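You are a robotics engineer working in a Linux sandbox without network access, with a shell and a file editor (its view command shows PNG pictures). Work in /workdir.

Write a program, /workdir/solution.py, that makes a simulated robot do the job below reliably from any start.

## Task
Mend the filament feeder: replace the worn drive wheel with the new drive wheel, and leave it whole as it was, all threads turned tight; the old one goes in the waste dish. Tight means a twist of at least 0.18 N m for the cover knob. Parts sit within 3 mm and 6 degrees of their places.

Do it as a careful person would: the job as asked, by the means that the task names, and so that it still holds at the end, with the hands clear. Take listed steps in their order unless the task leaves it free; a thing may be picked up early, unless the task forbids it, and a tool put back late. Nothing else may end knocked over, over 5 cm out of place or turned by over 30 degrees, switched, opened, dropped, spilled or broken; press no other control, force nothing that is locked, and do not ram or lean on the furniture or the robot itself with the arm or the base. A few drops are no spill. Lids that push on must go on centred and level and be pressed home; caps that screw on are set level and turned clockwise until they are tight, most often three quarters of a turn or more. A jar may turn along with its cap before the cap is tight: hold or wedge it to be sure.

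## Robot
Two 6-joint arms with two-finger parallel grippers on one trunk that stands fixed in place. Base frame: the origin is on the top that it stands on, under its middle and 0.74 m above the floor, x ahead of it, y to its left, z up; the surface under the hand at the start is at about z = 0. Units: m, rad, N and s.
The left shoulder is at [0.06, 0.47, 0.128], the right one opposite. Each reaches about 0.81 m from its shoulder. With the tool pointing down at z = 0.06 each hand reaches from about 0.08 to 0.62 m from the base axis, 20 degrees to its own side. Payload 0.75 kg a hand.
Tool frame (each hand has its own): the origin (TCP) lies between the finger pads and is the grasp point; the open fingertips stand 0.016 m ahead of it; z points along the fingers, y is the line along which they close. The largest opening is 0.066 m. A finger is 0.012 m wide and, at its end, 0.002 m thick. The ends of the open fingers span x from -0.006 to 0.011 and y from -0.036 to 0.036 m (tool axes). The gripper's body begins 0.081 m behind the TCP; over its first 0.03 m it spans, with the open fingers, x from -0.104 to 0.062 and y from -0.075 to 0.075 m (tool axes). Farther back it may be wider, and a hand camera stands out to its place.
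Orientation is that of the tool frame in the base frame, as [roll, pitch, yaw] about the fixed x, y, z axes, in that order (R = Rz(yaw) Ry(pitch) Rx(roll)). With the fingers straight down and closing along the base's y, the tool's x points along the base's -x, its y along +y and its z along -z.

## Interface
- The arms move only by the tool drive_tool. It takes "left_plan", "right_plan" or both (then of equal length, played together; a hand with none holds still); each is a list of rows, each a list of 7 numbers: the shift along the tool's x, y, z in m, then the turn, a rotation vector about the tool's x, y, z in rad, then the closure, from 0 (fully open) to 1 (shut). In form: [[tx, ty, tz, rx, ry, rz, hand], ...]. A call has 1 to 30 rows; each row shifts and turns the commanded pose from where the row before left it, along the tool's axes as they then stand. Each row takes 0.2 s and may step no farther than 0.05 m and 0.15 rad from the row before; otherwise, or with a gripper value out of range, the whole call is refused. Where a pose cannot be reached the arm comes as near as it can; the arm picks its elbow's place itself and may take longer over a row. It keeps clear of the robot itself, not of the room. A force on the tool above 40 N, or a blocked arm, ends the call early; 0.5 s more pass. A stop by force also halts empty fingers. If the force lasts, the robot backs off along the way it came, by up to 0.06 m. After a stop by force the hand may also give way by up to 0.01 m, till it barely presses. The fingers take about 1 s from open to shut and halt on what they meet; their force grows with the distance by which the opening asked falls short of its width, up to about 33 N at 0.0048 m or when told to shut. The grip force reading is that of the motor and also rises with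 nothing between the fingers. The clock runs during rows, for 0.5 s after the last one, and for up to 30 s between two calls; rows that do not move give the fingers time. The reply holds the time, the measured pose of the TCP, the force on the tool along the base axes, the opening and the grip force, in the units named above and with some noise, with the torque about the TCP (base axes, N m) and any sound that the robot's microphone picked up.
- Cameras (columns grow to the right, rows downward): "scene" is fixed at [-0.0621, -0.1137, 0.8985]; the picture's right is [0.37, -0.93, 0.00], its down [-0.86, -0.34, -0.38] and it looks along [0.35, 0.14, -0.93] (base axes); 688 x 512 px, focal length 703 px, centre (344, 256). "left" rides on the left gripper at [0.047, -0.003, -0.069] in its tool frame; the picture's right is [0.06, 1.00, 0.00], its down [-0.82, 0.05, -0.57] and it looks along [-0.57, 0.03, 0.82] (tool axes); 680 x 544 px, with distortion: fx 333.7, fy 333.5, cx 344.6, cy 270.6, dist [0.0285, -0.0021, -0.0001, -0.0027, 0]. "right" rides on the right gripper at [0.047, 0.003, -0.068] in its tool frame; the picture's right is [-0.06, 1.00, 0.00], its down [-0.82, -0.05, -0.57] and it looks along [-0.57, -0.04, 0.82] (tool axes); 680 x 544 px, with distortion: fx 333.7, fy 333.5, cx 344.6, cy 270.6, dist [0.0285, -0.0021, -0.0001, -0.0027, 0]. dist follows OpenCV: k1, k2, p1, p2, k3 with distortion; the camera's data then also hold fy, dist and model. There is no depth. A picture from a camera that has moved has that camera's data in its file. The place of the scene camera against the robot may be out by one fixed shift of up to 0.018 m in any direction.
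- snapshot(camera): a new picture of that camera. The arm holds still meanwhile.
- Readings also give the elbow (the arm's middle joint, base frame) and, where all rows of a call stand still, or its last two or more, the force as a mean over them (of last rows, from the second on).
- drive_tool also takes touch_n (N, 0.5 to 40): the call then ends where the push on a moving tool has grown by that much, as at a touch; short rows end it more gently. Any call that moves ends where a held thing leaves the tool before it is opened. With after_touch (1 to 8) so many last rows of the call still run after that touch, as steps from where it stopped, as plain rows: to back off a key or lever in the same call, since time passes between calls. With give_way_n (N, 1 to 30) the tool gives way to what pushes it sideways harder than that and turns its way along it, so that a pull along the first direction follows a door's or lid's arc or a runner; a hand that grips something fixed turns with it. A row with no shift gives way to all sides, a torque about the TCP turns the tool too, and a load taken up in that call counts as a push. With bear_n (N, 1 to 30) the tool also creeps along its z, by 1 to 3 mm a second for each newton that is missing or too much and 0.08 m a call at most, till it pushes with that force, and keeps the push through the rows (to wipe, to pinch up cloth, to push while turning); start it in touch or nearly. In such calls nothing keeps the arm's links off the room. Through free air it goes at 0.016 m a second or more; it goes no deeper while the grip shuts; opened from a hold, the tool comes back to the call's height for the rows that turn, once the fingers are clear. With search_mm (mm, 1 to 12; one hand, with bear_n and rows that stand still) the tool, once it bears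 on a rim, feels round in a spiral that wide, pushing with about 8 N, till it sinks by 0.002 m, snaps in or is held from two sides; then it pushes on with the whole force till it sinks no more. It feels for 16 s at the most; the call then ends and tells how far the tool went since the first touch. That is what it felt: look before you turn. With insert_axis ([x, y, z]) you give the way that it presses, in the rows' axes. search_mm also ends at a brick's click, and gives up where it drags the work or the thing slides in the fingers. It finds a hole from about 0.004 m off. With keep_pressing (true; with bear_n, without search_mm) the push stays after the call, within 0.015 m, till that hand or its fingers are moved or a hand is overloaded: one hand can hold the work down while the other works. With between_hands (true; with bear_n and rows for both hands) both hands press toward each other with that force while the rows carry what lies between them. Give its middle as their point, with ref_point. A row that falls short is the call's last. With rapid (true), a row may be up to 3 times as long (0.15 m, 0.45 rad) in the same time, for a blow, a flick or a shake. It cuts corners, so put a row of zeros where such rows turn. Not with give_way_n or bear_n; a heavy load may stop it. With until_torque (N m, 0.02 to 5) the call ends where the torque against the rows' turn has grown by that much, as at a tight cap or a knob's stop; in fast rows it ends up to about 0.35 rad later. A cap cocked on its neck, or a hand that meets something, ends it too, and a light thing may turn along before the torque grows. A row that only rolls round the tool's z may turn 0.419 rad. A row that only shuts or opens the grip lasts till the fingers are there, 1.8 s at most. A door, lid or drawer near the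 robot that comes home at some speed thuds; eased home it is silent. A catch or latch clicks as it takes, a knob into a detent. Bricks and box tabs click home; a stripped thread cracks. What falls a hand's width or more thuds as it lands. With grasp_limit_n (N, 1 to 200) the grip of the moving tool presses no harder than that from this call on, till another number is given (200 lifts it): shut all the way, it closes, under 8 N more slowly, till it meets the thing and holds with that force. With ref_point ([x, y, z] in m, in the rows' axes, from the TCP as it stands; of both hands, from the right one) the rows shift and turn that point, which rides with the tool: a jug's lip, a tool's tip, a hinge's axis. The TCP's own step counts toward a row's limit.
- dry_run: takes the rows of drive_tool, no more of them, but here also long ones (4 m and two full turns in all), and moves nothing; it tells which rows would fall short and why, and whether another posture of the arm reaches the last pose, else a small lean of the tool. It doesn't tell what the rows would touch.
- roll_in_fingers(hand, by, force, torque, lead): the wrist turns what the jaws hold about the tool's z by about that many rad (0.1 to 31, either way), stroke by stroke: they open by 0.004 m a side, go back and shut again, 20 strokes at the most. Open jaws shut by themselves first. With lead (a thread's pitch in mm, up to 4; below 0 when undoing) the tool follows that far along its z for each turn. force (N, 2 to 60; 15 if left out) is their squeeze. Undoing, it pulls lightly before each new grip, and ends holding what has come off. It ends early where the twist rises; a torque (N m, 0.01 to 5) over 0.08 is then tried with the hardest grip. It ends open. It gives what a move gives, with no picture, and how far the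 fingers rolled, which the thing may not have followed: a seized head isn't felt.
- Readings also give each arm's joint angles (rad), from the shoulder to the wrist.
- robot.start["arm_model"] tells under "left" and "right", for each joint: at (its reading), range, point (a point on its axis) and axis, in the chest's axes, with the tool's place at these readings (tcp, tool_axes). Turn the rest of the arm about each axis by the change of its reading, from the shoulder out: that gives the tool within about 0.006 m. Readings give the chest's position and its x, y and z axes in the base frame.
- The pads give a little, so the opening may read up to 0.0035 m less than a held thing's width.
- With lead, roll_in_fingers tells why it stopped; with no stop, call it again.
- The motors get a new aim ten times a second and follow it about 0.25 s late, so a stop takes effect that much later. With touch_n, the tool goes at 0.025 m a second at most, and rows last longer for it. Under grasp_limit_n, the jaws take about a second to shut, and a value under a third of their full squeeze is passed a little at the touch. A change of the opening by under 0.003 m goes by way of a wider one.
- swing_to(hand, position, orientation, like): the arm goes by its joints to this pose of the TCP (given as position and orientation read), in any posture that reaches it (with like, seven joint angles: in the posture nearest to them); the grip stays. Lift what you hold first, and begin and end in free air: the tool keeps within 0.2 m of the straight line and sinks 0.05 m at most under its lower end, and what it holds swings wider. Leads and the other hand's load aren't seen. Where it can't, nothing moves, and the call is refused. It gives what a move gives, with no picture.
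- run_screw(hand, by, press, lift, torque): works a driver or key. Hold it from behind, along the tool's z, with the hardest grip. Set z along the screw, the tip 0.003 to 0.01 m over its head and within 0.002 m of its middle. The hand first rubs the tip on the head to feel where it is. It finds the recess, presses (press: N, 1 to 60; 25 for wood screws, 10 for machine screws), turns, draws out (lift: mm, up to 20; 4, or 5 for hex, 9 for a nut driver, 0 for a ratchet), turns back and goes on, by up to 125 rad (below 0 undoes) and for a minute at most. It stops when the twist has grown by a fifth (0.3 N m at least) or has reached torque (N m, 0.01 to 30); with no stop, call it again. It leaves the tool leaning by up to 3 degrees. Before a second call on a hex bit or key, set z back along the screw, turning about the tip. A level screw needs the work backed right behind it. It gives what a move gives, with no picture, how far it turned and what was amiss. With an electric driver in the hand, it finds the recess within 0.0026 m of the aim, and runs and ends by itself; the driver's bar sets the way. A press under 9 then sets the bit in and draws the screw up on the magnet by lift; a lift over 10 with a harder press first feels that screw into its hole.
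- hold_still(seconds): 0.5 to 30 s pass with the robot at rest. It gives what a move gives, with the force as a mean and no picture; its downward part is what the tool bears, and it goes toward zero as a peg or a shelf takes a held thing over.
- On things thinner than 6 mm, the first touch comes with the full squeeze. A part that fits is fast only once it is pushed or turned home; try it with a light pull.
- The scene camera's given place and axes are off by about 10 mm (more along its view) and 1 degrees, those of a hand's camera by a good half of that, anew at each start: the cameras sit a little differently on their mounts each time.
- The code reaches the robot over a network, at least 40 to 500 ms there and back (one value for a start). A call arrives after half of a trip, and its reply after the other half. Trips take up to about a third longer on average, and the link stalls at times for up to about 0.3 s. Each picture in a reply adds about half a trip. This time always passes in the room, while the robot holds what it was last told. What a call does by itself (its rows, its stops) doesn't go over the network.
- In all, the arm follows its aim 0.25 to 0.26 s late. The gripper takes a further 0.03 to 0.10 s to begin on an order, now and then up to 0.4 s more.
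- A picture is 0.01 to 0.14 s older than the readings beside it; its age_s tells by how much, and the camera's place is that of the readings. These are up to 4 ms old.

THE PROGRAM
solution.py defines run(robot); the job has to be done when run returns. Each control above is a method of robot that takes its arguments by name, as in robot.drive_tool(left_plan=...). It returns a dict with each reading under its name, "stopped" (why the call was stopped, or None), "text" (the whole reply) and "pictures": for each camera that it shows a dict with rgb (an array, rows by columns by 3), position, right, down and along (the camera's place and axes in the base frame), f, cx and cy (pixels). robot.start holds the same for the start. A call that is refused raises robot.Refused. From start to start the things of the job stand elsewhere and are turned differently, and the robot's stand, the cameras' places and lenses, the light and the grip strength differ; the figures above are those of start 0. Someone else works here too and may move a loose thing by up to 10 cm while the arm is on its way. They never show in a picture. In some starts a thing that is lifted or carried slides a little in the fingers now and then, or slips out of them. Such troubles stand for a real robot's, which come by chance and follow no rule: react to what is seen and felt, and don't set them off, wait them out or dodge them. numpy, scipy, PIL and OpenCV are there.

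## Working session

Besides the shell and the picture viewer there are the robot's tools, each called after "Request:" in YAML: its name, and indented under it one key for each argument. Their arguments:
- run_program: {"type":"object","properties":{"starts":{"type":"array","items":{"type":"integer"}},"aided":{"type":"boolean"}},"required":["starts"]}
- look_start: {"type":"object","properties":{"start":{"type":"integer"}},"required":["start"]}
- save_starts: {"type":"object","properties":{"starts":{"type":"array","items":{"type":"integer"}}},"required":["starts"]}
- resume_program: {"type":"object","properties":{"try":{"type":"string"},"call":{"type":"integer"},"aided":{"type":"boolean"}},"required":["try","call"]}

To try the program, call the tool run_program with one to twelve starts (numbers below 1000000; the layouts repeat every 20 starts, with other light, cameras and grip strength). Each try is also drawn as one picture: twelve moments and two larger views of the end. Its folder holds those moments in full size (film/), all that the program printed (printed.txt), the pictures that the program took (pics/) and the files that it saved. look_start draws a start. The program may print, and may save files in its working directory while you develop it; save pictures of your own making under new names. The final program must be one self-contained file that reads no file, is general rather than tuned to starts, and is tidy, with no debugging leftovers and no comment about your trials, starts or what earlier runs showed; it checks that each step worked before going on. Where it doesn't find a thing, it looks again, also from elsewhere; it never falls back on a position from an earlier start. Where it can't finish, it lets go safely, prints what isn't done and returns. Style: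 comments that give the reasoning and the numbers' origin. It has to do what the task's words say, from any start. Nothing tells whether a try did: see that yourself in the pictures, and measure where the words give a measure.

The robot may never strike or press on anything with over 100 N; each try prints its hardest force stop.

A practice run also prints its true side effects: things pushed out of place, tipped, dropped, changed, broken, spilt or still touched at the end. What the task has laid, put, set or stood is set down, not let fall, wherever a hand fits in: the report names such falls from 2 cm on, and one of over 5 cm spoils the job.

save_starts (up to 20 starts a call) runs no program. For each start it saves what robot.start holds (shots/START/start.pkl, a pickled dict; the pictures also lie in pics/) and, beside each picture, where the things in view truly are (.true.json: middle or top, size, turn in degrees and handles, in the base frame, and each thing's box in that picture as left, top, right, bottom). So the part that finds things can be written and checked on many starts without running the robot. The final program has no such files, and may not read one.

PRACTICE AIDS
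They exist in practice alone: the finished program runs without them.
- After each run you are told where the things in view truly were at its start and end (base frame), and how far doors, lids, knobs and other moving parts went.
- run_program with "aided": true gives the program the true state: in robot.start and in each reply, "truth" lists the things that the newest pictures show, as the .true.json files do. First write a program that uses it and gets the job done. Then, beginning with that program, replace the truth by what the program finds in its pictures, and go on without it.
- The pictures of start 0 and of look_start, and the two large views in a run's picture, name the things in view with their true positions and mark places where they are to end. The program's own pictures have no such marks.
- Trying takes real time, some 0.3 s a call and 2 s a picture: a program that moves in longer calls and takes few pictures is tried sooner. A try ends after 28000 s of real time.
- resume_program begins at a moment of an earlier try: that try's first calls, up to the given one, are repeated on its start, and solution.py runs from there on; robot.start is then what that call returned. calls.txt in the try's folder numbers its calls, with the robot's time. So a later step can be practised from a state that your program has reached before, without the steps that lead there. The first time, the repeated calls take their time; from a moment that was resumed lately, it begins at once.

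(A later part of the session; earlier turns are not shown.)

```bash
        merit = (np.minimum(room, 0.035) + 0.1 * share - (spans.max(0) > REACH - 0.005)
                 - 0.03 * np.abs(spans - 0.36).max(0) - 0.03 * norm(spots - self.feeder.pose[:3, 3], axis=1))
        print("  spot", spots[merit.argmax()], "room", room[merit.argmax()], "bare", share[merit.argmax()])
        return spots[merit.argmax()]

    def set_down(self, part, spot, place):
        arm = self.arm
        heading = max(ALL_ROUND, key=lambda heading: self.merit([self.holding(spot, heading)], self.lying(), part.opening))
        self.travel(self.holding(spot, heading))
        arm.move(self.holding(spot + [0, 0, 0.04], heading))
        view = self.look()
        print("  red", view.share_of(RED, ring(*spot, 0.03, 12)))
        if place == WASTE and view.share_of(RED, ring(*spot, 0.03, 12)) < 0.6:
            raise Trouble("the waste dish is not where it was")
        arm.move(self.holding(spot + [0, 0, 0.012], heading), 0.01)
        if not arm.lower(0.03):
            raise Trouble(f"there was nothing under the {part.name}")
        print("  set down", (arm.pose @ self.in_hand)[:3, 3], arm.upthrust)
        self.let_go(part, TABLE)
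        part.pose[2, 3] = spot[2]
        arm.move(shift(z=0.04) @ arm.pose)
        self.follow(part, 0.01)
        self.put(part, place)

    def let_go(self, part, place):
        arm = self.arm
        arm.ease()
        self.check_hold()
        part.pose = upright(arm.pose @ self.in_hand, part.middle[2])
        arm.grip(part.opening)
        self.put(part, place)

    def put_aside(self, part, arms):
        self.overview()
        self.set_down(part, self.free_spot(part, arms), TABLE)

    def discard(self, part):
        self.overview()
        if self.waste.pose is None and all(self.waste.pose is None for _ in self.lookouts(self.feeder.pose[:3, 3])):
            raise Trouble("the waste dish was not found")
        self.hover(self.waste.pose[:3, 3])
        self.sight_dishes(self.look())
        self.set_down(part, self.waste.pose[:3, 3] + [0, 0, 0.004], WASTE)      # its floor is 4 mm thick

    # ---- putting on

    def well_held(self, part):
        """Whether the held part can go on with the hand nearly upright, and at a heading that has room."""
        turn_left = heading_of(inv(self.in_hand)) - self.heading_at_feeder(part)
        return tilt_of(self.in_hand) < 0.2 and (part is not self.cover or np.cos(turn_left) > 0)

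    def misplacement(self, part):
        """How far the held part's holes are from their pegs, and its foot above its seat."""
        T = inv(self.seat_of(part)) @ self.arm.pose @ self.in_hand
        print("  offset", T[:3, 3] * 1000, np.degrees(T[:2, 2]), np.degrees(yaw_of(T)).round(1))
        return norm((apply(T, part.holes) - part.holes)[:, :2], axis=1).max(), T[2, 3]

    def slip_on(self, part):
        """Bring the held part's holes over their pegs and lower it till it rests."""
        arm, heading = self.arm, self.heading_at_feeder(part)
        top, rest = part.free - part.seat[2], THREAD * (part is self.knob)

        def at(height):
            spin = 0 if part is self.cover else heading - heading_of(inv(self.in_hand))
            return self.seat_of(part, height) @ standing((0, 0, 0), spin) @ inv(self.in_hand)

        def measure(level=False):
            self.check_feeder(level)
            return self.misplacement(part)

        if part is self.cover:
            self.seek_feeder()
        self.travel(at(top + 0.03))
        for _ in range(3):
            for gap in (0.03, 0.018, 0.01):
                arm.move(at(top + gap), 0.012)
                measure(level=gap > 0.015)
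            for gap in (0.006, 0.005, 0.004, 0.004):
                arm.move(at(top + gap), least=LEAST_FINE_STEP)
                aside, height = measure()
                if aside < 0.001:       # the pegs' tapers guide it in from there
                    break
            for push in range(4):
                touched = arm.lower(max(0, height) + 0.004)
                aside, height = measure()
                if height < -0.006:
                    raise Trouble(f"there was nothing under the {part.name}")
                if height < rest + 0.004:
                    if touched and aside < 0.0025:
                        return
                elif height < top - 0.004:      # it has jammed on its way down: set it straight
                    arm.move(at(height), touching=True)
                elif push == 0:
                    arm.feel_for_peg()
                    aside, height = self.misplacement(part)
                else:
                    break
            arm.move(shift(z=top + 0.01 - height) @ arm.pose, 0.006)
        raise Trouble(f"the {part.name} would not go on")

    def fit(self, part):
        self.slip_on(part)
        self.let_go(part, FEEDER)
        self.rise = THREAD
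        self.arm.move(shift(z=0.025) @ self.arm.pose, 0.01)
        if not self.seated(part, self.check_feeder()):
            raise Trouble(f"the {part.name} is not on its seat")

    # ---- the knob

    def over_knob(self, heading, height=0.0):
        return self.knob.grasp(self.seat_of(self.knob, self.rise + height), heading)

    def plan_stroke(self):
        """The headings, against the feeder, between which the wrist works the knob: half a turn where there is room."""
        def sweep(first):
            return [self.over_knob(first + LOBE * k) for k in np.arange(-0.5, lobes + 0.6, 0.5)]

        for lobes in (5, 4, 3):
            first = max(ALL_ROUND, key=lambda first: self.merit(sweep(first), [self.pole]))
            if clearance(sweep(first), [self.pole]) > 0.008 and all(abs(self.arm.wrist_at(T)) < WRIST for T in sweep(first)):
                break
        return first, first + LOBE * lobes

    def measure_knob(self, level=False):
        if not self.seated(self.knob, self.check_feeder(level)):
            raise Trouble("the knob is not on its stud")

    def reach_knob(self, heading):
        self.travel(self.over_knob(heading))
        self.arm.grip(self.knob.opening)
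        for height in (0.03, 0.014, 0.005, 0):
            self.arm.move(self.over_knob(heading, height))
            self.measure_knob(level=height > 0.01)

    def grip_knob(self):
        """Shut the fingers with each pad across two lobes: so the grip is firmest and turns nothing by itself."""
        arm, knob = self.arm, self.knob
        goal = knob.grasp(knob.pose, LOBE * round((heading_of(arm.pose) - yaw_of(knob.pose)) / LOBE))
        arm.settle(goal)
        print("  centred", arm.gap(goal, arm.pose) * [1e3, 1e3, 1e3, 57, 57, 57])
        if abs(arm.grip(0) - knob.width) > 0.003:
            raise Trouble("the fingers missed the knob")

    def regrip_knob(self, heading):
        """Open, turn the wrist back to this heading, and tell how far the knob has risen since the last look."""
        arm, before = self.arm, self.rise
        arm.grip(self.knob.opening)
        if lobes := round((arm.wrist_at(self.over_knob(heading)) - arm.wrist_at(arm.pose)) / LOBE):
            arm.roll(lobes * LOBE)
        self.measure_knob()
        return self.rise - before

    def unscrew(self):
        """Undo the knob till a full turn, which is 1 mm on its thread, raises it no more; then lift it off."""
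        (first, last), rises = self.plan_stroke(), []
        full_turn = int(np.ceil(1.9 * np.pi / (last - first)))
        self.reach_knob(first)
        while len(rises) < full_turn or self.rise < THREAD - 0.002 or sum(rises[-full_turn:]) > 0.0004:
            if len(rises) > 12 * full_turn:
                raise Trouble("the knob does not come off its thread")
            self.grip_knob()
            self.arm.roll(first - last)
            rises.append(self.regrip_knob(first))
        self.grip_knob()
        self.take_hold(self.knob)
        self.pull_off(self.knob)

    def screw(self):
        """Run the knob down and tighten it. If it doesn't run, it comes off for a new start."""
        (first, last), rises = self.plan_stroke(), []
        self.reach_knob(last)
        while len(rises) < 6 or sum(rises[-6:]) < -0.0006:
            self.grip_knob()
            # A fast stroke runs on for 0.35 rad after a stop and would swing the feeder round.
            free = self.arm.roll(last - first, 0.4 if self.rise > 0.0016 else 0.11, until_torque=0.1)
            rises.append(self.regrip_knob(last))
            if not free and self.rise < 0.002:
                return self.tighten(last)
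        self.unscrew()

    def tighten(self, heading):
        """Twist the knob till, in a fresh grip, it stands the full twist and hardly turns."""
        arm, knob = self.arm, self.knob
        for _ in range(8):
            before = inv(self.feeder.pose) @ knob.pose
            self.grip_knob()
            # Aiming 8 mm lower presses with some 15 N, which keeps the feeder from turning along.
            arm.move(shift(z=-0.008) @ arm.pose, touching=True)
            print("  pressed", arm.reply[arm.side + "_force"], arm.twist, arm.width); q = arm.q[5]
            reached = not arm.roll(0.3, 0.025, until_torque=TWIST) or arm.twist > TWIST
            print("  final", reached, np.degrees(arm.q[5] - q).round(1), arm.twist, arm.reply[arm.side + "_force"])
            arm.ease()
            self.regrip_knob(heading)
            gained = (yaw_of(before) - yaw_of(inv(self.feeder.pose) @ knob.pose) + 0.15) % LOBE - 0.15
            print("  turned", np.degrees(gained).round(1))
            if reached and gained < 0.06:
                self.tight = True
                return
        raise Trouble("the knob does not get tight")

    # ---- the order of work

    def due(self):
        """The part to be dealt with next, or None when the job is done."""
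        order = [part for part in self.parts if part.place in (HAND, ASTRAY)]
        if self.new.place != FEEDER:
            order += [part for part in (self.knob, self.cover, self.worn) if part.place == FEEDER]
            order += [self.new if self.worn.place == WASTE else self.worn]
        else:
            order += [self.cover if self.cover.place != FEEDER else None if self.tight else self.knob]
        return order[0]

    def advance(self, part):
        """Take a part one step farther."""
        goal = (self.waste if part is self.worn and self.waste.pose is not None else self.feeder).pose[:3, 3]
        going_on = part is self.new or self.new.place == FEEDER
        if part.place in (TABLE, ASTRAY):
            self.pick_up(part, goal)
        elif part.place == FEEDER:
            self.use(self.carrier(self.feeder.pose[:3, 3], goal))
            if part is not self.knob:
                self.take_off(part)
            elif going_on:
                self.screw()
            else:
                self.unscrew()
        elif self.arm.span(goal) > REACH and self.arm is not self.nearest_arm(goal):
            self.put_aside(part, self.arms)     # the other arm takes it on from there
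        elif part is self.worn:
            self.discard(part)
        elif going_on and self.well_held(part):
            self.fit(part)
        else:
            self.put_aside(part, [self.arm])

    def recover(self, part):
        """Get clear after a step with this part has failed, and take nothing about it for granted."""
        arm = self.arm
        if self.held and not self.holds():
            x, y = apply(arm.pose @ self.in_hand, part.middle)[:2]
            part.pose = standing((x, y, 0), yaw_of(arm.pose @ self.in_hand))
            self.put(part, ASTRAY)
        if not self.held:
            arm.ease()
            arm.grip(part.opening)
        if part.place in (HAND, FEEDER):
            self.seek_feeder()
        if part.place == FEEDER:
            part.pose = self.seat_of(part)
            self.put(part, ASTRAY)

    def mend(self):
        """Work step by step. Thirteen steps do the job; the rest are there for hand-overs and troubles."""
        self.survey()
        failed = None
        for _ in range(40):
            try:
                if failed:
                    self.recover(failed)
                failed = self.due()
                if failed is None:
                    return
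                self.advance(failed)
                failed = None
            except Trouble as trouble:
                print(f"Trouble: {trouble}.")
        raise Trouble("too many steps have failed")

    def leave(self):
        """End with empty hands, clear of the work."""
        with suppress(Trouble):
            if self.holds():
                self.put_aside(self.held, [self.arm])
        with suppress(Trouble):
            self.park()

    def undone(self):
        goals = {self.worn: WASTE, self.new: FEEDER, self.cover: FEEDER, self.knob: FEEDER}
        items = [f"the {part.name} is not {goal}" for part, goal in goals.items() if part.place != goal]
        return items + ["the knob has not been tightened"] * (not self.tight)


def run(robot):
    job = Job(robot)
    try:
        job.mend()
    except Trouble as trouble:
        print(f"Giving up: {trouble}.")
    job.leave()
    print("Not done: " + "; ".join(job.undone()) + "." if job.undone() else "Done.")
E
python3 - <<'E'
import re
s=open('/workdir/mock.py').read()
s=s.replace("def match(s,view,Ts,shape,span,spread):","def match(s,view,Ts,shape,span,spread,least=0):").replace("def patches(s,view,hue,z):","def patches(s,view,hue,z,hidden=False):")
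s=s.replace("ns['match']=s.match;","View.share_of=lambda v,hue,P:s.share_of(v,hue,P)\n        ns['match']=s.match;")
s=s.replace("    def tool(s,k)","""    def share_of(s,v,hue,P):
        if hue==RED: return 1.
        p=apply(v.cam@inv(v.pose),P.mean(0));n=min(s.G,key=lambda n:norm(apply(s.W[n],(0,0,.006))-p))
        return float(n in('new','knob'))
    def tool(s,k)""")
s=s.replace("if want<w and norm(apply(s.W[m],(0,0,h))-T[:3,3])<.005:","if want<w and norm(apply(s.W[m],(0,0,h-.016))-apply(T,(0,0,.016)))<(.009 if m=='cover' else .005):")
open('/workdir/mock.py','w').write(s)
s=open('/workdir/tm.py').read().replace("J.clearance(","ns['clearance'](");open('/workdir/tm.py','w').write(s)
s=open('/workdir/src/z_dev.py').read().replace("in('pose','place','arm_error','tilted')","in('pose','place')").replace("    for n,d in st['things'].items(): vars(getattr(j,n)).update(d)","    for n,d in st['things'].items(): vars(getattr(j,n)).update({k:FEEDER if isinstance(v,str) and v=='on the feeder' else v for k,v in d.items()})")
open('/workdir/src/z_dev.py','w').write(s)
E
./build.sh && time python3 tm.py 0 8 19
```

```text
0 calls 483 time 648 turns 6.0 {'new': [-0.0, -1.0, 60.0], 'cover': [-0.0, -1.0, 78.0], 'knob': [0.0, -20.0, 86.0]} worn [2. 1. 4.] pole 0.024 []
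8 calls 512 time 672 turns 6.0 {'new': [0.0, 0.0, 60.0], 'cover': [-0.0, 1.0, 78.0], 'knob': [0.0, -20.0, 86.0]} worn [2. 0. 4.] pole 0.002 []
19 calls 423 time 576 turns 6.0 {'new': [1.0, -1.0, 60.0], 'cover': [-0.0, 0.0, 78.0], 'knob': [-0.0, -20.0, 86.0]} worn [ 1. -2.  4.] pole 0.073 []
real	0m15.578s
user	0m15.334s
sys	0m0.320s
```

```bash
cd /workdir && ls && wc -l src/*.py && cat build.sh && cat src/a_base.py
```

```text
__pycache__
an1.py
an2.py
an3.py
an4.py
an5.py
an6.py
an7.py
build.sh
cal.py
cal2.py
cal3.py
cal4.py
drop_test.py
dv.py
ed.py
ev.py
fing.py
kin.py
lib0.py
mkstates.py
mock.py
my
old
pics
plot.py
runs
s1.py
s2.py
s3.py
shots
solution.py
src
start0
t1.py
t2.py
t3.py
t4.py
t5.py
t6.py
t7.py
t8.py
t9.py
test_ins.py
tm.py
tv.py
vis.py
  357 src/a_base.py
  271 src/b_arm.py
  125 src/c_things.py
  799 src/d_job.py
   67 src/z_dev.py
 1619 total
#!/bin/sh
# usage: build.sh [REPLAY tuple]
cat src/a_base.py src/b_arm.py src/c_things.py src/d_job.py > solution.py
echo "REPLAY=${1:-None}" >> solution.py
cat src/z_dev.py >> solution.py
python3 -m py_compile solution.py
from contextlib import suppress
from functools import cached_property

import cv2
import numpy as np
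from scipy.spatial import ConvexHull
from scipy.spatial.transform import Rotation

inv, norm = np.linalg.inv, np.linalg.norm


class Trouble(Exception):
    """A step could not be done."""


# ------------------------------------------------------------------ frames

def frame(rotation=None, position=(0, 0, 0)):
    T = np.eye(4)
    T[:3, 3] = position
    if rotation is not None:
        T[:3, :3] = rotation
    return T


def shift(x=0.0, y=0.0, z=0.0):
    return frame(None, (x, y, z))


def turn(rotvec):
    return Rotation.from_rotvec(rotvec).as_matrix()


def rotvec(R):
    return Rotation.from_matrix(R).as_rotvec()


def yaw_turn(angle):
    return turn([0, 0, angle])


def twist(x):
    return frame(turn(x[3:]), x[:3])


def apply(T, points):
    return np.asarray(points, float) @ T[:3, :3].T + T[:3, 3]


def wrap(angle):
    return (angle + np.pi) % (2 * np.pi) - np.pi


def standing(position, yaw=0.0):
    return frame(yaw_turn(yaw), position)


def yaw_of(T):
    return np.arctan2(T[1, 0], T[0, 0])


def upright(T, height):
    """The standing pose that agrees with T at this height over its foot."""
    return standing(apply(T, (0, 0, height)) - (0, 0, height), yaw_of(T))


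def hanging(position, heading):
    """Tool pose with the fingers straight down and the camera looking toward `heading`."""
    return frame(yaw_turn(heading) @ np.diag([-1.0, 1.0, -1.0]), position)


def heading_of(T):
    return np.arctan2(-T[0, 1], T[1, 1])


def tilt_of(T):
    """The angle between a frame's z axis and the plumb line."""
    return np.arccos(min(1.0, abs(T[2, 2])))


def tipped(T, R, pivot):
    """A pose, turned by R about a point."""
    return frame(R, pivot - R @ pivot) @ T


def turned(T, angles):
    return [T @ standing((0, 0, 0), angle) for angle in angles]


# ------------------------------------------------------------------ shapes

def line(a, b, step=0.0012, vague=0.0):
    """Rows of points along a straight edge: place, tangent, and by how much light may shift the edge."""
    a, b = np.array(a, float), np.array(b, float)
    n = max(1, round(norm(b - a) / step))
    points = a + ((np.arange(n) + 0.5) / n)[:, None] * (b - a)
    return np.c_[points, np.tile([*(b - a) / norm(b - a), vague], (n, 1))]


class Mark:
    """A closed line on a surface, given by its corners in millimetres."""

    def __init__(self, corners, vague=0.0):
        self.corners = np.asarray(corners) / 1000
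        self.edges = np.vstack([line(a, b, vague=vague / 1000)
                                for a, b in zip(self.corners, np.roll(self.corners, 1, 0))])

    def shows(self, eye):
        return self.edges

    def hides(self, points, eye):
        return np.zeros(len(points), bool)


class Solid:
    """A convex body, given by its corners in millimetres. One that isn't `drawn` only hides things."""

    def __init__(self, *corners, vague=0.0, drawn=True):
        self.corners, self.drawn = np.vstack(corners) / 1000, drawn
        hull = ConvexHull(self.corners)
        self.planes = np.unique(hull.equations.round(7), axis=0)
        edges, faces = [], []
        for i, (triangle, neighbours) in enumerate(zip(hull.simplices, hull.neighbors)):
            for k, j in enumerate(neighbours):
                if i < j and hull.equations[i, :3] @ hull.equations[j, :3] < 0.9999:
                    edges.append(line(*self.corners[np.delete(triangle, k)], vague=vague / 1000))
                    faces += [hull.equations[[i, j], :3]] * len(edges[-1])
        self.edges, self.faces = np.vstack(edges), np.array(faces)
        self.sharp = (self.faces[:, 0] * self.faces[:, 1]).sum(1) < 0.6

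    def shows(self, eye):
        """Its outline, and the sharp edges that face the eye."""
        facing = np.einsum("nkj,nj->nk", self.faces, eye - self.edges[:, :3]) > 0
        return self.edges[self.drawn & ((facing[:, 0] != facing[:, 1]) | (facing[:, 0] & self.sharp))]

    def hides(self, points, eye):
        """Which points have this body, less a skin of 0.1 mm, between them and the eye."""
        out = points @ self.planes[:, :3].T + self.planes[:, 3] + 0.0001
        gain = self.planes[:, :3] @ eye + self.planes[:, 3] + 0.0001 - out
        cross = -out / np.where(gain == 0, 1e-12, gain)
        return np.where(gain < 0, cross, 0).max(1).clip(0) < np.where(gain >= 0, cross, 1).min(1)


def seen_edges(shape, T):
    """The edges of a shape (a list of solids and marks) that a camera sees, T being its pose there."""
    eye = inv(T)[:3, 3]
    edges = np.vstack([piece.shows(eye) for piece in shape])
    return edges[~np.any([piece.hides(edges[:, :3], eye) for piece in shape], axis=0)]


def corners_of(shape):
    return np.vstack([piece.corners for piece in shape])


def ring(x, y, z, radius, n=None):
    """The corners of a level polygon; with n left out, enough of them to pass for a circle."""
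    n = n or int(10 + 2.5 * radius)
    a = np.arange(n) / n * 2 * np.pi
    return np.c_[x + radius * np.cos(a), y + radius * np.sin(a), np.full(n, z)]


def block(xs, ys, zs, **options):
    return Solid([(x, y, z) for x in xs for y in ys for z in zs], **options)


def cylinder(x, y, zs, radius, **options):
    return Solid(*[ring(x, y, z, radius) for z in zs], **options)


# ------------------------------------------------------------------ pictures

SEARCH_BLUR = 2.0   # pixels
# Hues in degrees, once the table is taken for grey; they keep within 15 degrees in any light.
RED, YELLOW, GREEN, TEAL, ANY = 0, 42, 125, 182, None


class View:
    """One picture with its lens model; `pose` is the camera's pose in the base frame."""

    def __init__(self, picture):
        self.img = cv2.GaussianBlur(picture["rgb"].astype(np.float32), (0, 0), 0.8)
        self.focal = np.array([picture["f"], picture.get("fy", picture["f"])], float)
        self.centre = np.array([picture["cx"], picture["cy"]], float)
        self.dist = np.array(picture.get("dist", np.zeros(5)), float)
        axes = np.array([picture["right"], picture["down"], picture["along"]], float).T
        self.pose = frame(Rotation.from_matrix(axes).as_matrix(), picture["position"])
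        self.clear = np.zeros(self.img.shape[:2], np.uint8)     # 1 where nothing is in the way
        self.clear[4:-4, 4:-4] = 1

    @cached_property
    def slopes(self):
        """How clearly the colour changes at each pixel, from 0 to 1, in each of six directions."""
        smooth = cv2.GaussianBlur(self.img, (0, 0), SEARCH_BLUR)
        gx, gy = (cv2.Sobel(smooth, -1, *d, scale=1 / 8) for d in ((1, 0), (0, 1)))
        slopes = np.array([norm(np.cos(a) * gx + np.sin(a) * gy, axis=2) for a in np.arange(6) * np.pi / 6])
        return slopes / (slopes + 4)

    def pixel(self, P):
        """Pixels of points given in the camera's frame."""
        depth = np.maximum(P[..., 2], 0.005)
        x, y = P[..., 0] / depth, P[..., 1] / depth
        k1, k2, p1, p2, k3 = self.dist
        r = np.minimum(x * x + y * y, 4)
        g = 1 + r * (k1 + r * (k2 + r * k3))
        bent = [x * g + 2 * p1 * x * y + p2 * (r + 2 * x * x),
                y * g + p1 * (r + 2 * y * y) + 2 * p2 * x * y]
        return np.stack(bent, -1) * self.focal + self.centre

    def on_level(self, pixels, z):
        """Where these pixels' rays meet the height z."""
        K = np.array([[self.focal[0], 0, self.centre[0]], [0, self.focal[1], self.centre[1]], [0, 0, 1]])
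        flat = cv2.undistortPoints(np.asarray(pixels, float).reshape(-1, 1, 2), K, self.dist).reshape(-1, 2)
        rays = np.c_[flat, np.ones(len(flat))] @ self.pose[:3, :3].T
        return self.pose[:3, 3] + rays * ((z - self.pose[2, 3]) / rays[:, 2])[:, None]

    @cached_property
    def tints(self):
        """Hue, saturation and brightness of each pixel against the table, the palest large surface."""
        top = self.img.max(2)
        pale = top - self.img.min(2) < 0.25 * top
        table = np.median(self.img[pale & (top >= np.median(top[pale]))], axis=0)
        return cv2.split(cv2.cvtColor(self.img / table, cv2.COLOR_RGB2HSV))

    def coloured(self, hue):
        hues, saturation, brightness = self.tints
        tolerance, least = {RED: (11, 0.42), YELLOW: (18, 0.35)}.get(hue, (24, 0.2))
        return (np.abs((hues - hue + 180) % 360 - 180) < tolerance) & (saturation > least) & (brightness > 0.15)

    def silhouette(self, points, margin=0):
        """The pixels within the convex hull of these points, or up to `margin` pixels outside it."""
        hull = cv2.convexHull(self.pixel(apply(inv(self.pose), points)).round().astype(np.int32))
        inside = cv2.fillConvexPoly(np.zeros_like(self.clear), hull, 1)
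        return cv2.dilate(inside, np.ones((2 * margin + 1,) * 2)) > 0

    def block_out(self, points):
        self.clear[self.silhouette(points, 4)] = 0

    def share_of(self, hue, points):
        """How much of what is in sight within the hull of these points has this hue."""
        inside = self.silhouette(points) & (self.clear > 0)
        return self.coloured(hue)[inside].sum() / max(1, inside.sum())

    def index(self, pixels):
        columns, rows = np.moveaxis(pixels.round().astype(int), -1, 0)
        return rows.clip(0, self.clear.shape[0] - 1), columns.clip(0, self.clear.shape[1] - 1)


def sample(img, pixels):
    return cv2.remap(img, pixels[..., 0].astype(np.float32), pixels[..., 1].astype(np.float32),
                     cv2.INTER_CUBIC, borderMode=cv2.BORDER_REPLICATE)


def edge_pixels(view, T, edges):
    """Pixels of edge points, with the edge's direction and normal in the picture."""
    P = apply(T, edges[:, :3])
    at = view.pixel(P)
    along = view.pixel(P + 1e-4 * edges[:, 3:6] @ T[:3, :3].T) - at
    along /= norm(along, axis=1)[:, None] + 1e-12
    return at, along, np.c_[along[:, 1], -along[:, 0]]


def seek_edges(view, T, edges, reach):
    """For each model point, the nearest clear step in colour within `reach` pixels across the edge."""
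    at, along, across = edge_pixels(view, T, edges)
    steps = np.arange(-reach - 1, reach + 1.01, 0.5)
    probes = at[:, None] + steps[None, :, None] * across[:, None]
    profile = sum(sample(view.img, probes + k * along[:, None]) for k in (-1, 0, 1)) / 3
    slope = norm(profile[:, 2:] - profile[:, :-2], axis=2) * view.clear[view.index(probes[:, 1:-1])]
    before, here, after, steps = slope[:, :-2], slope[:, 1:-1], slope[:, 2:], steps[2:-2]
    peaks = here * ((here >= before) & (here > after) & (before * after > 0))
    # Strength counts only up to a point, so that a glaring edge doesn't draw its faint neighbour to it.
    best = np.arange(len(at)), (peaks / (peaks + 15) * np.exp(-0.5 * (steps / reach) ** 2)).argmax(1)
    vertex = 0.5 * (before[best] - after[best]) / (before[best] - 2 * here[best] + after[best] - 1e-9)
    offset = steps[best[1]] + 0.5 * np.clip(vertex, -1, 1)
    return at + offset[:, None] * across, across, peaks[best]


def fit_edges(view, guess, model, reaches, spread, least=0.5):
    """Refine a guess of a thing's pose in the camera's frame till its edges lie on the picture's.

    model(T) gives the edges in sight; `spread` holds the three shifts and three turns by which
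    the guess may be off. Returns the pose and the share of the edges that were found in place.
    A few edges fit anywhere, so the share shrinks where less than the part `least` of them shows.
    """
    T, x, prior = guess, np.zeros(6), 1 / np.array(spread) ** 2
    for reach in reaches:
        edges = model(T)
        shown = view.clear[view.index(view.pixel(apply(T, edges[:, :3])))] > 0
        edges = edges[shown]
        if len(edges) < 30:
            return T, 0.0
        found, across, strength = seek_edges(view, T, edges, reach)
        seen = strength > 5     # grey levels a pixel; the grain stays below this
        blur = np.hypot(0.5, edges[:, 6] * view.focal[0] / apply(T, edges[:, :3])[:, 2])

        def misfit(x):
            return ((view.pixel(apply(guess @ twist(x), edges[:, :3])) - found) * across).sum(1)

        for k in range(4):
            r = misfit(x)
            J = np.array([(misfit(x + 1e-6 * e) - r) / 1e-6 for e in np.eye(6)]).T
            # Neighbouring points err alike, so ten of them count for one.
            weight = seen / (10 * blur ** 2) / (1 + (r / np.maximum(1.3 * blur, reach / (2 + k))) ** 2) ** 2
            x = x - np.linalg.solve(J.T @ (J * weight[:, None]) + np.diag(prior),
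                                    J.T @ (weight * r) + prior * x)
        T = guess @ twist(x)
    return T, np.average(seen & (np.abs(misfit(x)) < 2 * blur), weights=1 / blur) * min(1, shown.mean() / least)


def match(view, guesses, shape, span, spread, least=0.5):
    """Fit a shape that lies up to `span` aside of one of these poses.

    A grid of poses is scored by the picture's slopes across the shape's edges, and the best few
    are refined. Returns the pose and the share of the edges that were found in place.
    """
    eye, slopes, scored = inv(view.pose), np.where(view.clear, view.slopes, 0.3), []
    for T in eye @ np.array(guesses):
        # Grid steps of two blur widths in the picture leave no edge farther than one from a grid pose.
        step = 2 * SEARCH_BLUR * max(0.05, apply(T, corners_of(shape))[:, 2].mean()) / view.focal[0]
        side = np.arange(-np.ceil(span / step), np.ceil(span / step) + 1) * step
        offsets = np.stack(np.meshgrid(side, side, [0.0]), -1).reshape(-1, 3) @ eye[:3, :3].T
        edges = seen_edges(shape, T)
        edges = edges[::len(edges) // 300 + 1]
        across = edge_pixels(view, T, edges)[2]
        way = np.round(np.arctan2(across[:, 1], across[:, 0]) / np.pi * 6).astype(int) % 6
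        score = slopes[(way, *view.index(view.pixel(apply(T, edges[:, :3]) + offsets[:, None])))].mean(1)
        scored += [(score[k], shift(*offsets[k]) @ T) for k in np.argsort(score)[-2:]]
    best = [T for _, T in sorted(scored, key=lambda pair: -pair[0])]
    starts = ((best[0], (14, 10, 7, 4, 3, 2)), (best[0], (6, 4, 3, 2)), (best[1], (6, 4, 3, 2)),
              (eye @ guesses[0], (4, 3, 2, 2)))
    T, share = best_of(fit_edges(view, T, lambda T: seen_edges(shape, T), reaches, spread, least)
                       for T, reaches in starts)
    return view.pose @ T, share


def best_of(fits):
    return max(fits, key=lambda fit: fit[1], default=(None, 0.0))


def patches(view, hue, z, hidden=False):
    """The patches of one hue, laid out at the height z: (pose, length, width) of each."""
    if hue is ANY:      # no hue to go by: whatever is lighter or darker than what lies round it
        brightness, reach = view.tints[2], int(0.06 * view.focal[0] / (view.pose[2, 3] - z)) | 1
        around = cv2.medianBlur(np.clip(100 * brightness, 1, 255).astype(np.uint8), min(reach, 201)) / 100
        mask = (brightness < 0.78 * around) | (brightness > 1.3 * around)
    else:
        mask = view.coloured(hue)
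    mask = cv2.morphologyEx(np.where(hidden, 0, mask * view.clear), cv2.MORPH_OPEN, np.ones((2, 2)))
    mask = cv2.morphologyEx(mask, cv2.MORPH_CLOSE, np.ones((3, 3)))
    found = []
    for outline in cv2.findContours(mask, cv2.RETR_EXTERNAL, cv2.CHAIN_APPROX_SIMPLE)[0]:
        if cv2.contourArea(outline) >= 12:
            flat = view.on_level(cv2.convexHull(outline), z)[:, :2]
            middle, (length, width), angle = cv2.minAreaRect(flat.astype(np.float32))
            yaw = np.radians(angle) + (np.pi / 2 if width > length else 0)
            found.append((standing((*middle, 0), yaw), max(length, width), min(length, width)))
    return found
```

```bash
cd /workdir && cat src/b_arm.py
```

```text
# ------------------------------------------------------------------ the hands

OPENING = 0.066             # widest opening
TIP = 0.016                 # the fingertips stand this far ahead of the TCP
WRIST = 2.85                # the roll joint ends at 3.05 rad
JOINTS = [0, 1, 3, 4, 5, 6]  # the third of the seven joint readings is a dummy
# By how much (rad) each joint trails its command through friction; measured with small steps.
DEAD_BAND = np.array([0.0025, 0.019, 0.006, 0.002, 0.003, 0.0025])
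# Steps (rad) below which a joint is left alone. The wrist's joints move in jerks of 0.006 rad,
# over a millimetre at the fingertips, so fine work lets the hand lean rather than use them.
LEAST_STEP = np.array([0.0005, 0.003, 0.001, 0.006, 0.006, 0.006])
LEAST_FINE_STEP = np.array([0.0005, 0.003, 0.001, 0.025, 0.025, 0.008])


def finger_edges():
    """Outline of the open fingers' ends in the tool's frame, measured in hand pictures."""
    edges = []
    for side in (-1, 1):
        near, far = np.array([0.00855, side * 0.033, TIP]), np.array([-0.0016, side * 0.033, TIP])
        back = near + [0, side * 0.00125, 0]
        outer, inner = np.array([0.244, side * 0.2885, -1]), np.array([-0.177, 0, -1])
        for a, b, step in ((back + 0.013 * outer, back + 0.002 * outer, 0.0007),
                           (0.85 * near + 0.15 * far, 0.15 * near + 0.85 * far, 0.0006),
                           (far + 0.003 * inner, far + 0.022 * inner, 0.0012)):
            edges.append(line(a, b, step) if side < 0 else line(b, a, step))
    return np.vstack(edges)


def finger_corners(width, side):
    """The corners of a wedge that holds one finger, in the tool's frame."""
    return np.array([(x, side * (width / 2 + y), TIP - back)
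                     for back, xs, thick in ((0, (-0.0018, 0.0087), 0.0015), (0.07, (-0.015, 0.027), 0.024))
                     for x in xs for y in (0, thick)])


class Arm:
    """One arm. Its poses are true ones: the readings, corrected by what the camera has shown."""

    def __init__(self, robot, side):
        self.robot, self.side = robot, side
        model = robot.start["arm_model"][side]
        chest = np.array(robot.start["chest position"])
        self.home = np.array(model["at"])[JOINTS]
        self.pivots = np.array(model["point"])[JOINTS] + chest
        self.axes = np.array(model["axis"])[JOINTS]
        self.axes /= norm(self.axes, axis=1)[:, None]
        self.home_tool = frame(Rotation.from_matrix(np.array(model["tool_axes"]).T).as_matrix(),
                               model["tcp"] + chest)
        self.shoulder, self.wrist = self.pivots[1], apply(inv(self.home_tool), self.pivots[4])
        self.sense = np.sign(self.axes[0, 2])   # the two arms count their upright joints opposite ways
        self.slack = np.zeros(6)      # command minus reading, joint by joint
        self.error = np.zeros(6)      # true minus read pose, in axes that swing with the arm
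        self.closure = 0.0
        self.note(robot.start)
        self.stated_mount = inv(self.reading) @ View(robot.start["pictures"][side]).pose
        self.mount = self.stated_mount

    # ---- kinematics

    def forward(self, q):
        """Tool pose and Jacobian at these joint angles."""
        T, axes, pivots = np.eye(4), [], []
        for axis, pivot, angle in zip(self.axes, self.pivots, q - self.home):
            axes.append(T[:3, :3] @ axis)
            pivots.append(apply(T, pivot))
            R = turn(axis * angle)
            T = T @ frame(R, pivot - R @ pivot)
        T = T @ self.home_tool
        return T, np.c_[np.cross(axes, T[:3, 3] - np.array(pivots)), axes].T

    @staticmethod
    def gap(T, goal):
        return np.r_[goal[:3, 3] - T[:3, 3], rotvec(goal[:3, :3] @ T[:3, :3].T)]

    def inverse(self, goal, q):
        for _ in range(30):
            T, J = self.forward(q)
            gap = self.gap(T, goal)
            if norm(gap) < 1e-6:
                return q
            step = np.linalg.solve(J.T @ J + 1e-6 * np.eye(6), J.T @ gap)
            q = q + step * min(1, 0.3 / norm(step))
        raise Trouble(f"a place is beyond the {self.side} arm's reach")

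    def bearing(self, point):
        return np.arctan2(point[1] - self.shoulder[1], point[0] - self.shoulder[0])

    def wrist_at(self, T):
        """About where the wrist's roll joint stands at this pose."""
        return wrap(self.bearing(T[:3, 3]) - heading_of(T))

    def span(self, point):
        return norm(np.asarray(point)[:2] - self.shoulder[:2])

    def overreach(self, T):
        """By how much a pose is too far out. Upper arm and forearm span 0.597 m with the elbow still bent."""
        wrist = apply(self.corrected(T, -1), self.wrist) - self.shoulder
        return max(0.0, norm(wrist[:2]) - np.sqrt(0.597 ** 2 - wrist[2] ** 2))

    def within_reach(self, T):
        return shift(*yaw_turn(self.bearing(T[:3, 3])) @ [-self.overreach(T), 0, 0]) @ T

    def corrected(self, T, sign):
        swing = yaw_turn(self.bearing(T[:3, 3]))
        return frame(turn(sign * swing @ self.error[3:]) @ T[:3, :3], T[:3, 3] + sign * swing @ self.error[:3])

    @property
    def pose(self):
        return self.corrected(self.reading, 1)

    def level_by(self, T):
        """Learn the readings' error in height and lean from a thing that stands on the table.

        T is the pose of the thing's foot in the camera's frame.
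        """
        up = (self.reading @ self.mount @ T)[:3, 2]
        self.error[3:] = np.cross(up, [0, 0, 1]) @ yaw_turn(self.bearing(self.reading[:3, 3]))
        self.error[2] -= (self.camera @ T)[2, 3]

    # ---- talking to the robot

    def note(self, reply):
        self.reply = reply
        R = Rotation.from_euler("xyz", reply[self.side + "_orientation"]).as_matrix()
        self.reading = frame(R, reply[self.side + "_position"])
        self.q = self.inverse(self.reading, np.array(reply[self.side + "_joint angles"])[JOINTS])
        self.width = reply[self.side + "_gripper_width"]
        self.upthrust, self.twist = reply[self.side + "_force"][2], reply[self.side + "_torque"][2]

    def drive(self, rows, **options):
        try:
            self.note(self.robot.drive_tool(**{self.side + "_plan": rows}, **options))
        except self.robot.Refused as refusal:
            raise Trouble(f"a move was refused: {refusal}") from refusal
        return not self.reply["stopped"]

    def send(self, commands):
        """Command these joint angles in turn; rows are steps from the last commanded pose."""
        last, rows = self.forward(self.q + self.slack)[0], []
        for command in commands:
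            T = self.forward(command)[0]
            step = inv(last) @ T
            x = np.r_[step[:3, 3], rotvec(step[:3, :3])]
            n = int(max(norm(x[:3]) / 0.045, norm(x[3:]) / 0.14)) + 1
            rows += [[*map(float, x / n), self.closure]] * n
            last = T
        rows.append([0.0] * 6 + [self.closure])
        for first in range(0, len(rows), 30):
            if not self.drive(rows[first:first + 30]):
                self.slack = np.zeros(6)
                raise Trouble(f"the {self.side} arm stopped: {self.reply['stopped']}")
        self.slack = commands[-1] - self.q

    def between(self, start, goal, step=0.025):
        """Poses on the straight way. The wrist has no half turn to spare, so it may go the long way round."""
        yaw = np.diff([self.bearing(T[:3, 3]) - self.wrist_at(T) for T in (start, goal)])[0]
        way, lean = goal[:3, 3] - start[:3, 3], rotvec(yaw_turn(-yaw) @ goal[:3, :3] @ start[:3, :3].T)
        n = int(max(norm(way) / step, (abs(yaw) + norm(lean)) / 0.12)) + 1
        return [frame(yaw_turn(share * yaw) @ turn(share * lean) @ start[:3, :3], start[:3, 3] + share * way)
                for share in np.arange(1, n + 1) / n]

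    def move(self, goal, step=0.025, least=LEAST_STEP, touching=False):
        """Go straight to a true pose, each joint being led by its dead band."""
        poses = self.between(self.reading, self.corrected(goal, -1), step)
        before, q, commands = self.q, self.q, []
        for T in poses:
            change = self.inverse(T, q) - q
            if len(poses) == 1:
                change = self.clean_step(change, least)
            lead = np.sign(change) * (np.abs(change) * len(poses) > 0.0005)
            q = q + change
            commands.append(q + lead * DEAD_BAND)
        self.send(commands)
        # In free air a joint trails by its dead band at the most, and by just that if it slid.
        # Counting so makes the next command reach farther for a joint that fell short.
        if not touching:
            slid = lead * (self.q - before) > 0.004
            self.slack = np.where(slid, lead * DEAD_BAND, self.slack.clip(-DEAD_BAND, DEAD_BAND))

    def clean_step(self, change, least):
        """Let the other joints make up for steps too small to take, favouring the fingertips' sideways place."""
        T, J = self.forward(self.q)
        J[:3] += np.cross(J[3:].T, TIP * T[:3, 2]).T
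        weighted = J / np.array([0.3, 0.3, 1, 10, 10, 10])[:, None]
        wanted, free = weighted @ change, np.ones(6, bool)
        while np.any(small := free & (np.abs(change) < least)):
            free[3 + np.flatnonzero(small[3:]) if small[3:].any() else small] = False    # the wrist's first
            change = np.zeros(6)
            if free.any():
                change[free] = np.linalg.lstsq(weighted[:, free], wanted, rcond=None)[0]
        return change

    def lower(self, depth, step=0.0025):
        """Go straight down by up to `depth`, and tell whether something stopped the tool.

        Far out the arm is soft and a touch shows as a stall. Near the shoulder it is stiff and
        the force tells sooner: friction alone stays under 6 N in such steps.
        """
        top, down, sunk = self.pose, 0.0, 0.0
        while sunk < depth:
            down, before = max(down, sunk) + step, sunk
            self.move(shift(z=-down) @ top, least=LEAST_FINE_STEP, touching=True)
            sunk = top[2, 3] - self.pose[2, 3]
            if sunk - before < step / 2 and self.upthrust > 12 or sunk - before < step / 3 and down - sunk > 0.005:
                return True
        return False

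    def feel_for_peg(self):
        """Press lightly, and circle till the held part sinks onto its peg."""
        self.drive([[0.0] * 6 + [self.closure]] * 6, bear_n=8, search_mm=4)
        self.slack = np.zeros(6)

    def ease(self):
        """Stop pushing: command the joints to where they are."""
        self.send([self.q])

    def settle(self, goal):
        """Correct the pose by the readings, as far as the joints' stiction allows."""
        for _ in range(3):
            gap = self.gap(self.pose, goal)
            if norm(gap[:2]) < 0.0012 and abs(gap[2]) < 0.0025 and norm(gap[3:]) < 0.04:
                return
            self.move(goal)

    def grip(self, opening):
        """Set the fingers to this opening; 0 shuts them on whatever they meet."""
        self.closure = float(np.clip(1 - opening / OPENING, 0, 1))
        command = self.q + self.slack
        self.drive([[0.0] * 6 + [self.closure]] * 2)
        self.slack = command - self.q
        return self.width

    def roll(self, angle, pace=0.4, **options):
        """Turn the wrist alone; a positive angle is clockwise seen from above."""
        n = int(abs(angle) / pace) + 1
        command = self.q + self.slack
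        rows = [[0.0] * 5 + [float(angle / n), self.closure]] * n + [[0.0] * 6 + [self.closure]]
        done = self.drive(rows, **options)
        self.slack = (command - self.q) * done
        self.slack[5] = 0
        return done

    def look(self):
        view = View(self.robot.snapshot(camera=self.side)["pictures"][self.side])
        view.pose = self.camera
        return view

    @property
    def camera(self):
        return self.pose @ self.mount

    def find_mount(self):
        """The camera sits some millimetres off its stated place: measure it on the open fingers.

        Returns its pose in the tool's frame, and the share of the fingers' edges that were found.
        """
        view, edges = self.look(), finger_edges()
        shade = np.log(view.img.mean(2) + 8)
        T = inv(self.stated_mount)
        across = edge_pixels(view, T, edges)[2]
        side, depth = np.arange(-0.018, 0.0181, 0.001), np.arange(-0.022, 0.0221, 0.002)
        offsets = np.stack(np.meshgrid(side, side, depth), -1).reshape(-1, 3)
        best = []
        for chunk in np.array_split(offsets, 4):
            at = view.pixel(apply(T, edges[:, :3])[None] + chunk[:, None])
            best.append(np.clip(sample(shade, at + 4 * across) - sample(shade, at - 4 * across), -0.6, 0.6).mean(1))
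        T = frame(None, offsets[np.concatenate(best).argmax()]) @ T
        T, share = fit_edges(view, T, lambda T: edges, (6, 4, 2), [0.02] * 3 + [0.003] * 3)
        return inv(T), share
```

```bash
cd /workdir && cat src/c_things.py
```

```text
# ------------------------------------------------------------------ the things

# All sizes are in millimetres and were measured in hand-camera pictures. A thing's frame lies at
# its foot; the feeder's lies under the shaft, with x along the filament's way.
PIN, STUD = (33.5, 10.5), (0, -20.4)


def peg(x, y, zs, radius, tip):
    """A pin whose last two millimetres taper to the radius `tip`."""
    top = ring(x, y, zs[1], tip, 14)
    return [Solid(ring(x, y, zs[0], radius), ring(x, y, zs[1] - 2, radius), top), Mark(top)]


def feeder_shape():
    shape = [Mark([(-53.8, -44.1, 12.9), (53.8, -44.1, 12.9), (53.8, 44.1, 12.9), (-53.8, 44.1, 12.9)], vague=0.7),
             Solid(*[ring(x, y, z, 4, 16) for x in (-36, 36) for y in (-22.8, 24.6) for z in (51.7, 59.6)], vague=0.2),
             cylinder(0, 18.8, (62.7, 70.35), 7.2), Mark(ring(0, 18.8, 70.35, 3.05)),   # the idler
             cylinder(*STUD, (59.6, 78), 4.7), *peg(*STUD, (78, 99.5), 2.87, 2.05),
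             *peg(0, 0, (59.6, 77), 2.45, 1.6)]                                         # the shaft
    for end in (-1, 1):     # guide block, pin, brass fitting, blue collar and the plate's screw
        shape += [block((end * 28.4, end * 38.9), (1.2, 19.6), (59.6, 78), vague=0.15),
                  *peg(end * PIN[0], PIN[1], (78, 88.2), 2.5, 1.5),
                  Solid(*[ring(66.8, 10.4, end * x, 4.47, 6)[:, ::-1] for x in (38.9, 48.6)]),
                  Solid(*[ring(66.8, 10.4, end * x, 3.65)[:, ::-1] for x in (48.6, 51)]),
                  Mark(ring(end * 42, 0, 12.9, 4.15), vague=0.3)]
    return shape


def wheel_shape(radius, z=0.0):
    """A wheel's teeth are too fine to follow: it passes for a cylinder of their mean radius."""
    return [cylinder(0, 0, (z, z + 14.8), radius, vague=0.25), Mark(ring(0, 0, z + 14.8, 2.7))]


def cover_shape(z=0.0):
    holes = ((0, 0, 6.5), (*PIN, 3.1), (-PIN[0], PIN[1], 3.1), (*STUD, 3.4))
    return [block((-40, 40), (-26.9, 25.1), (z, z + 8))] + [Mark(ring(x, y, z + 8, r)) for x, y, r in holes]


def knob_shape():
    angles = np.radians(36 * np.arange(10)[:, None] + [-11.2, -7.7, 7.7, 11.2]).ravel()
    lobes = np.tile([12.0, 13.53, 13.53, 12.0], 10)[:, None] * np.c_[np.cos(angles), np.sin(angles)]
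    foot, skirt, top = (np.c_[lobes, np.full(40, z)] for z in (0, 0.3, 13.3))
    return [Mark(foot), Mark(top), Solid(skirt, top, drawn=False), Mark(ring(0, 0, 13.3, 3.3))]


def dish_shape(height):
    return [Mark([(x, y, height) for x, y in ((-60, -50), (60, -50), (60, 50), (-60, 50))])]


def pole_shape():
    return [Mark(ring(0, 0, z, 60 if z < 50 else 24, 12)) for z in range(0, 500, 25)]


class Thing:
    """Something on the table. `pose` is that of its foot, as last seen."""

    def __init__(self, name, shape, size, hues=()):
        self.name, self.shape, self.size, self.hues = name, shape, np.array(size) / 1000, hues
        self.pose = None

    def candidates(self, view, z=0.0, tolerance=1.0, hidden=False):
        """Poses of the patches that have its colour and size, for a foot at the height z.

        Those of just the right size come first, and among them the nearest to its last place.
        """
        last, found = np.zeros(2) if self.pose is None else self.pose[:2, 3], []
        for rank, hue in enumerate(self.hues):
            for pose, *sides in patches(view, hue, z + 0.6 * self.size[2], hidden):
                excess = sides - self.size[:2]
                excess[0] -= np.clip(excess[0], 0, self.size[2])    # seen aslant, its height adds to its length
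                misfit = np.abs(excess).max() / (0.0035 + 0.06 * self.size[1])
                if misfit < tolerance:
                    found.append(((rank, misfit > 1, norm(pose[:2, 3] - last)), shift(z=z) @ pose))
        return [pose for _, pose in sorted(found, key=lambda pair: pair[0])]

    def gap_to(self, points):
        """How far these points lie outside its outline, seen from above."""
        return norm(np.maximum(np.abs(apply(inv(self.pose), points)[..., :2]) - self.size[:2] / 2, 0), axis=-1)


class Part(Thing):
    """A part of the feeder.

    seat: its foot in the feeder's frame; free: the height from which it is clear of its pegs;
    holes: where those go through it; pinch: where the fingertips take it; lead: how far the hand
    stands off that place toward its camera; width: the opening read when it is held; opening:
    the one to come down round it with; turns: those at which it looks different; grips: the
    hand's headings, against the part, at which the pads lie well on it; headings: those, against
    the feeder, at which the fingers have room on its seat.
    """

    def __init__(self, name, shape, size, hues, place, *,
                 seat, free, holes, pinch, lead=0, width, opening, turns, grips, headings):
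        super().__init__(name, shape, size, hues)
        self.place = place
        self.seat, self.pinch, self.holes = (np.array(points) / 1000 for points in (seat, pinch, holes))
        self.free, self.lead, self.width, self.opening = np.array([free, lead, width, opening]) / 1000
        self.turns, self.grips, self.headings = (np.radians(angles) for angles in (turns, grips, headings))
        self.middle = np.array([*self.pinch[:2], self.size[2] / 2])

    def facing_up(self, T):
        """Each part looks the same upside down: of its two poses, the one whose z axis points up."""
        return T if T[2, 2] > 0 else T @ frame(turn([0, np.pi, 0]), (0, 0, self.size[2]))

    def postures(self, T):
        """Poses in which it leans, or lies on its side, where it would stand at T."""
        poses = []
        for tilt, ways in ((0.45, 8), (0.95, 8), (np.pi / 2, 16)):
            rise = self.size[1] / 2 * np.sin(tilt) + self.size[2] / 2 * (np.cos(tilt) - 1)
            for way in np.arange(8) / ways * 2 * np.pi:
                lean = turn(yaw_turn(way) @ [tilt, 0, 0])
                poses += [shift(z=rise) @ tipped(pose, lean, apply(T, self.middle)) for pose in turned(T, self.turns)]
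        return poses

    def grasp(self, pose, heading, lean=0.0):
        """The tool's pose that pinches it: as straight down as the closing line allows, then leant about that."""
        across = pose[:3, :3] @ hanging((0, 0, 0), heading)[:3, 1]
        ahead = np.cross(across, [0, 0, -1])
        ahead /= norm(ahead) + 1e-9
        R = np.c_[ahead, across, np.cross(ahead, across)] @ turn([0, lean, 0])
        # A leaning finger reaches lower by its corner, 6 mm off its middle line.
        middle = apply(pose, self.middle) + [0, 0, 0.006 * abs(np.sin(lean))]
        return frame(R, middle) @ shift(self.lead, 0, self.middle[2] - self.pinch[2] - TIP)
```

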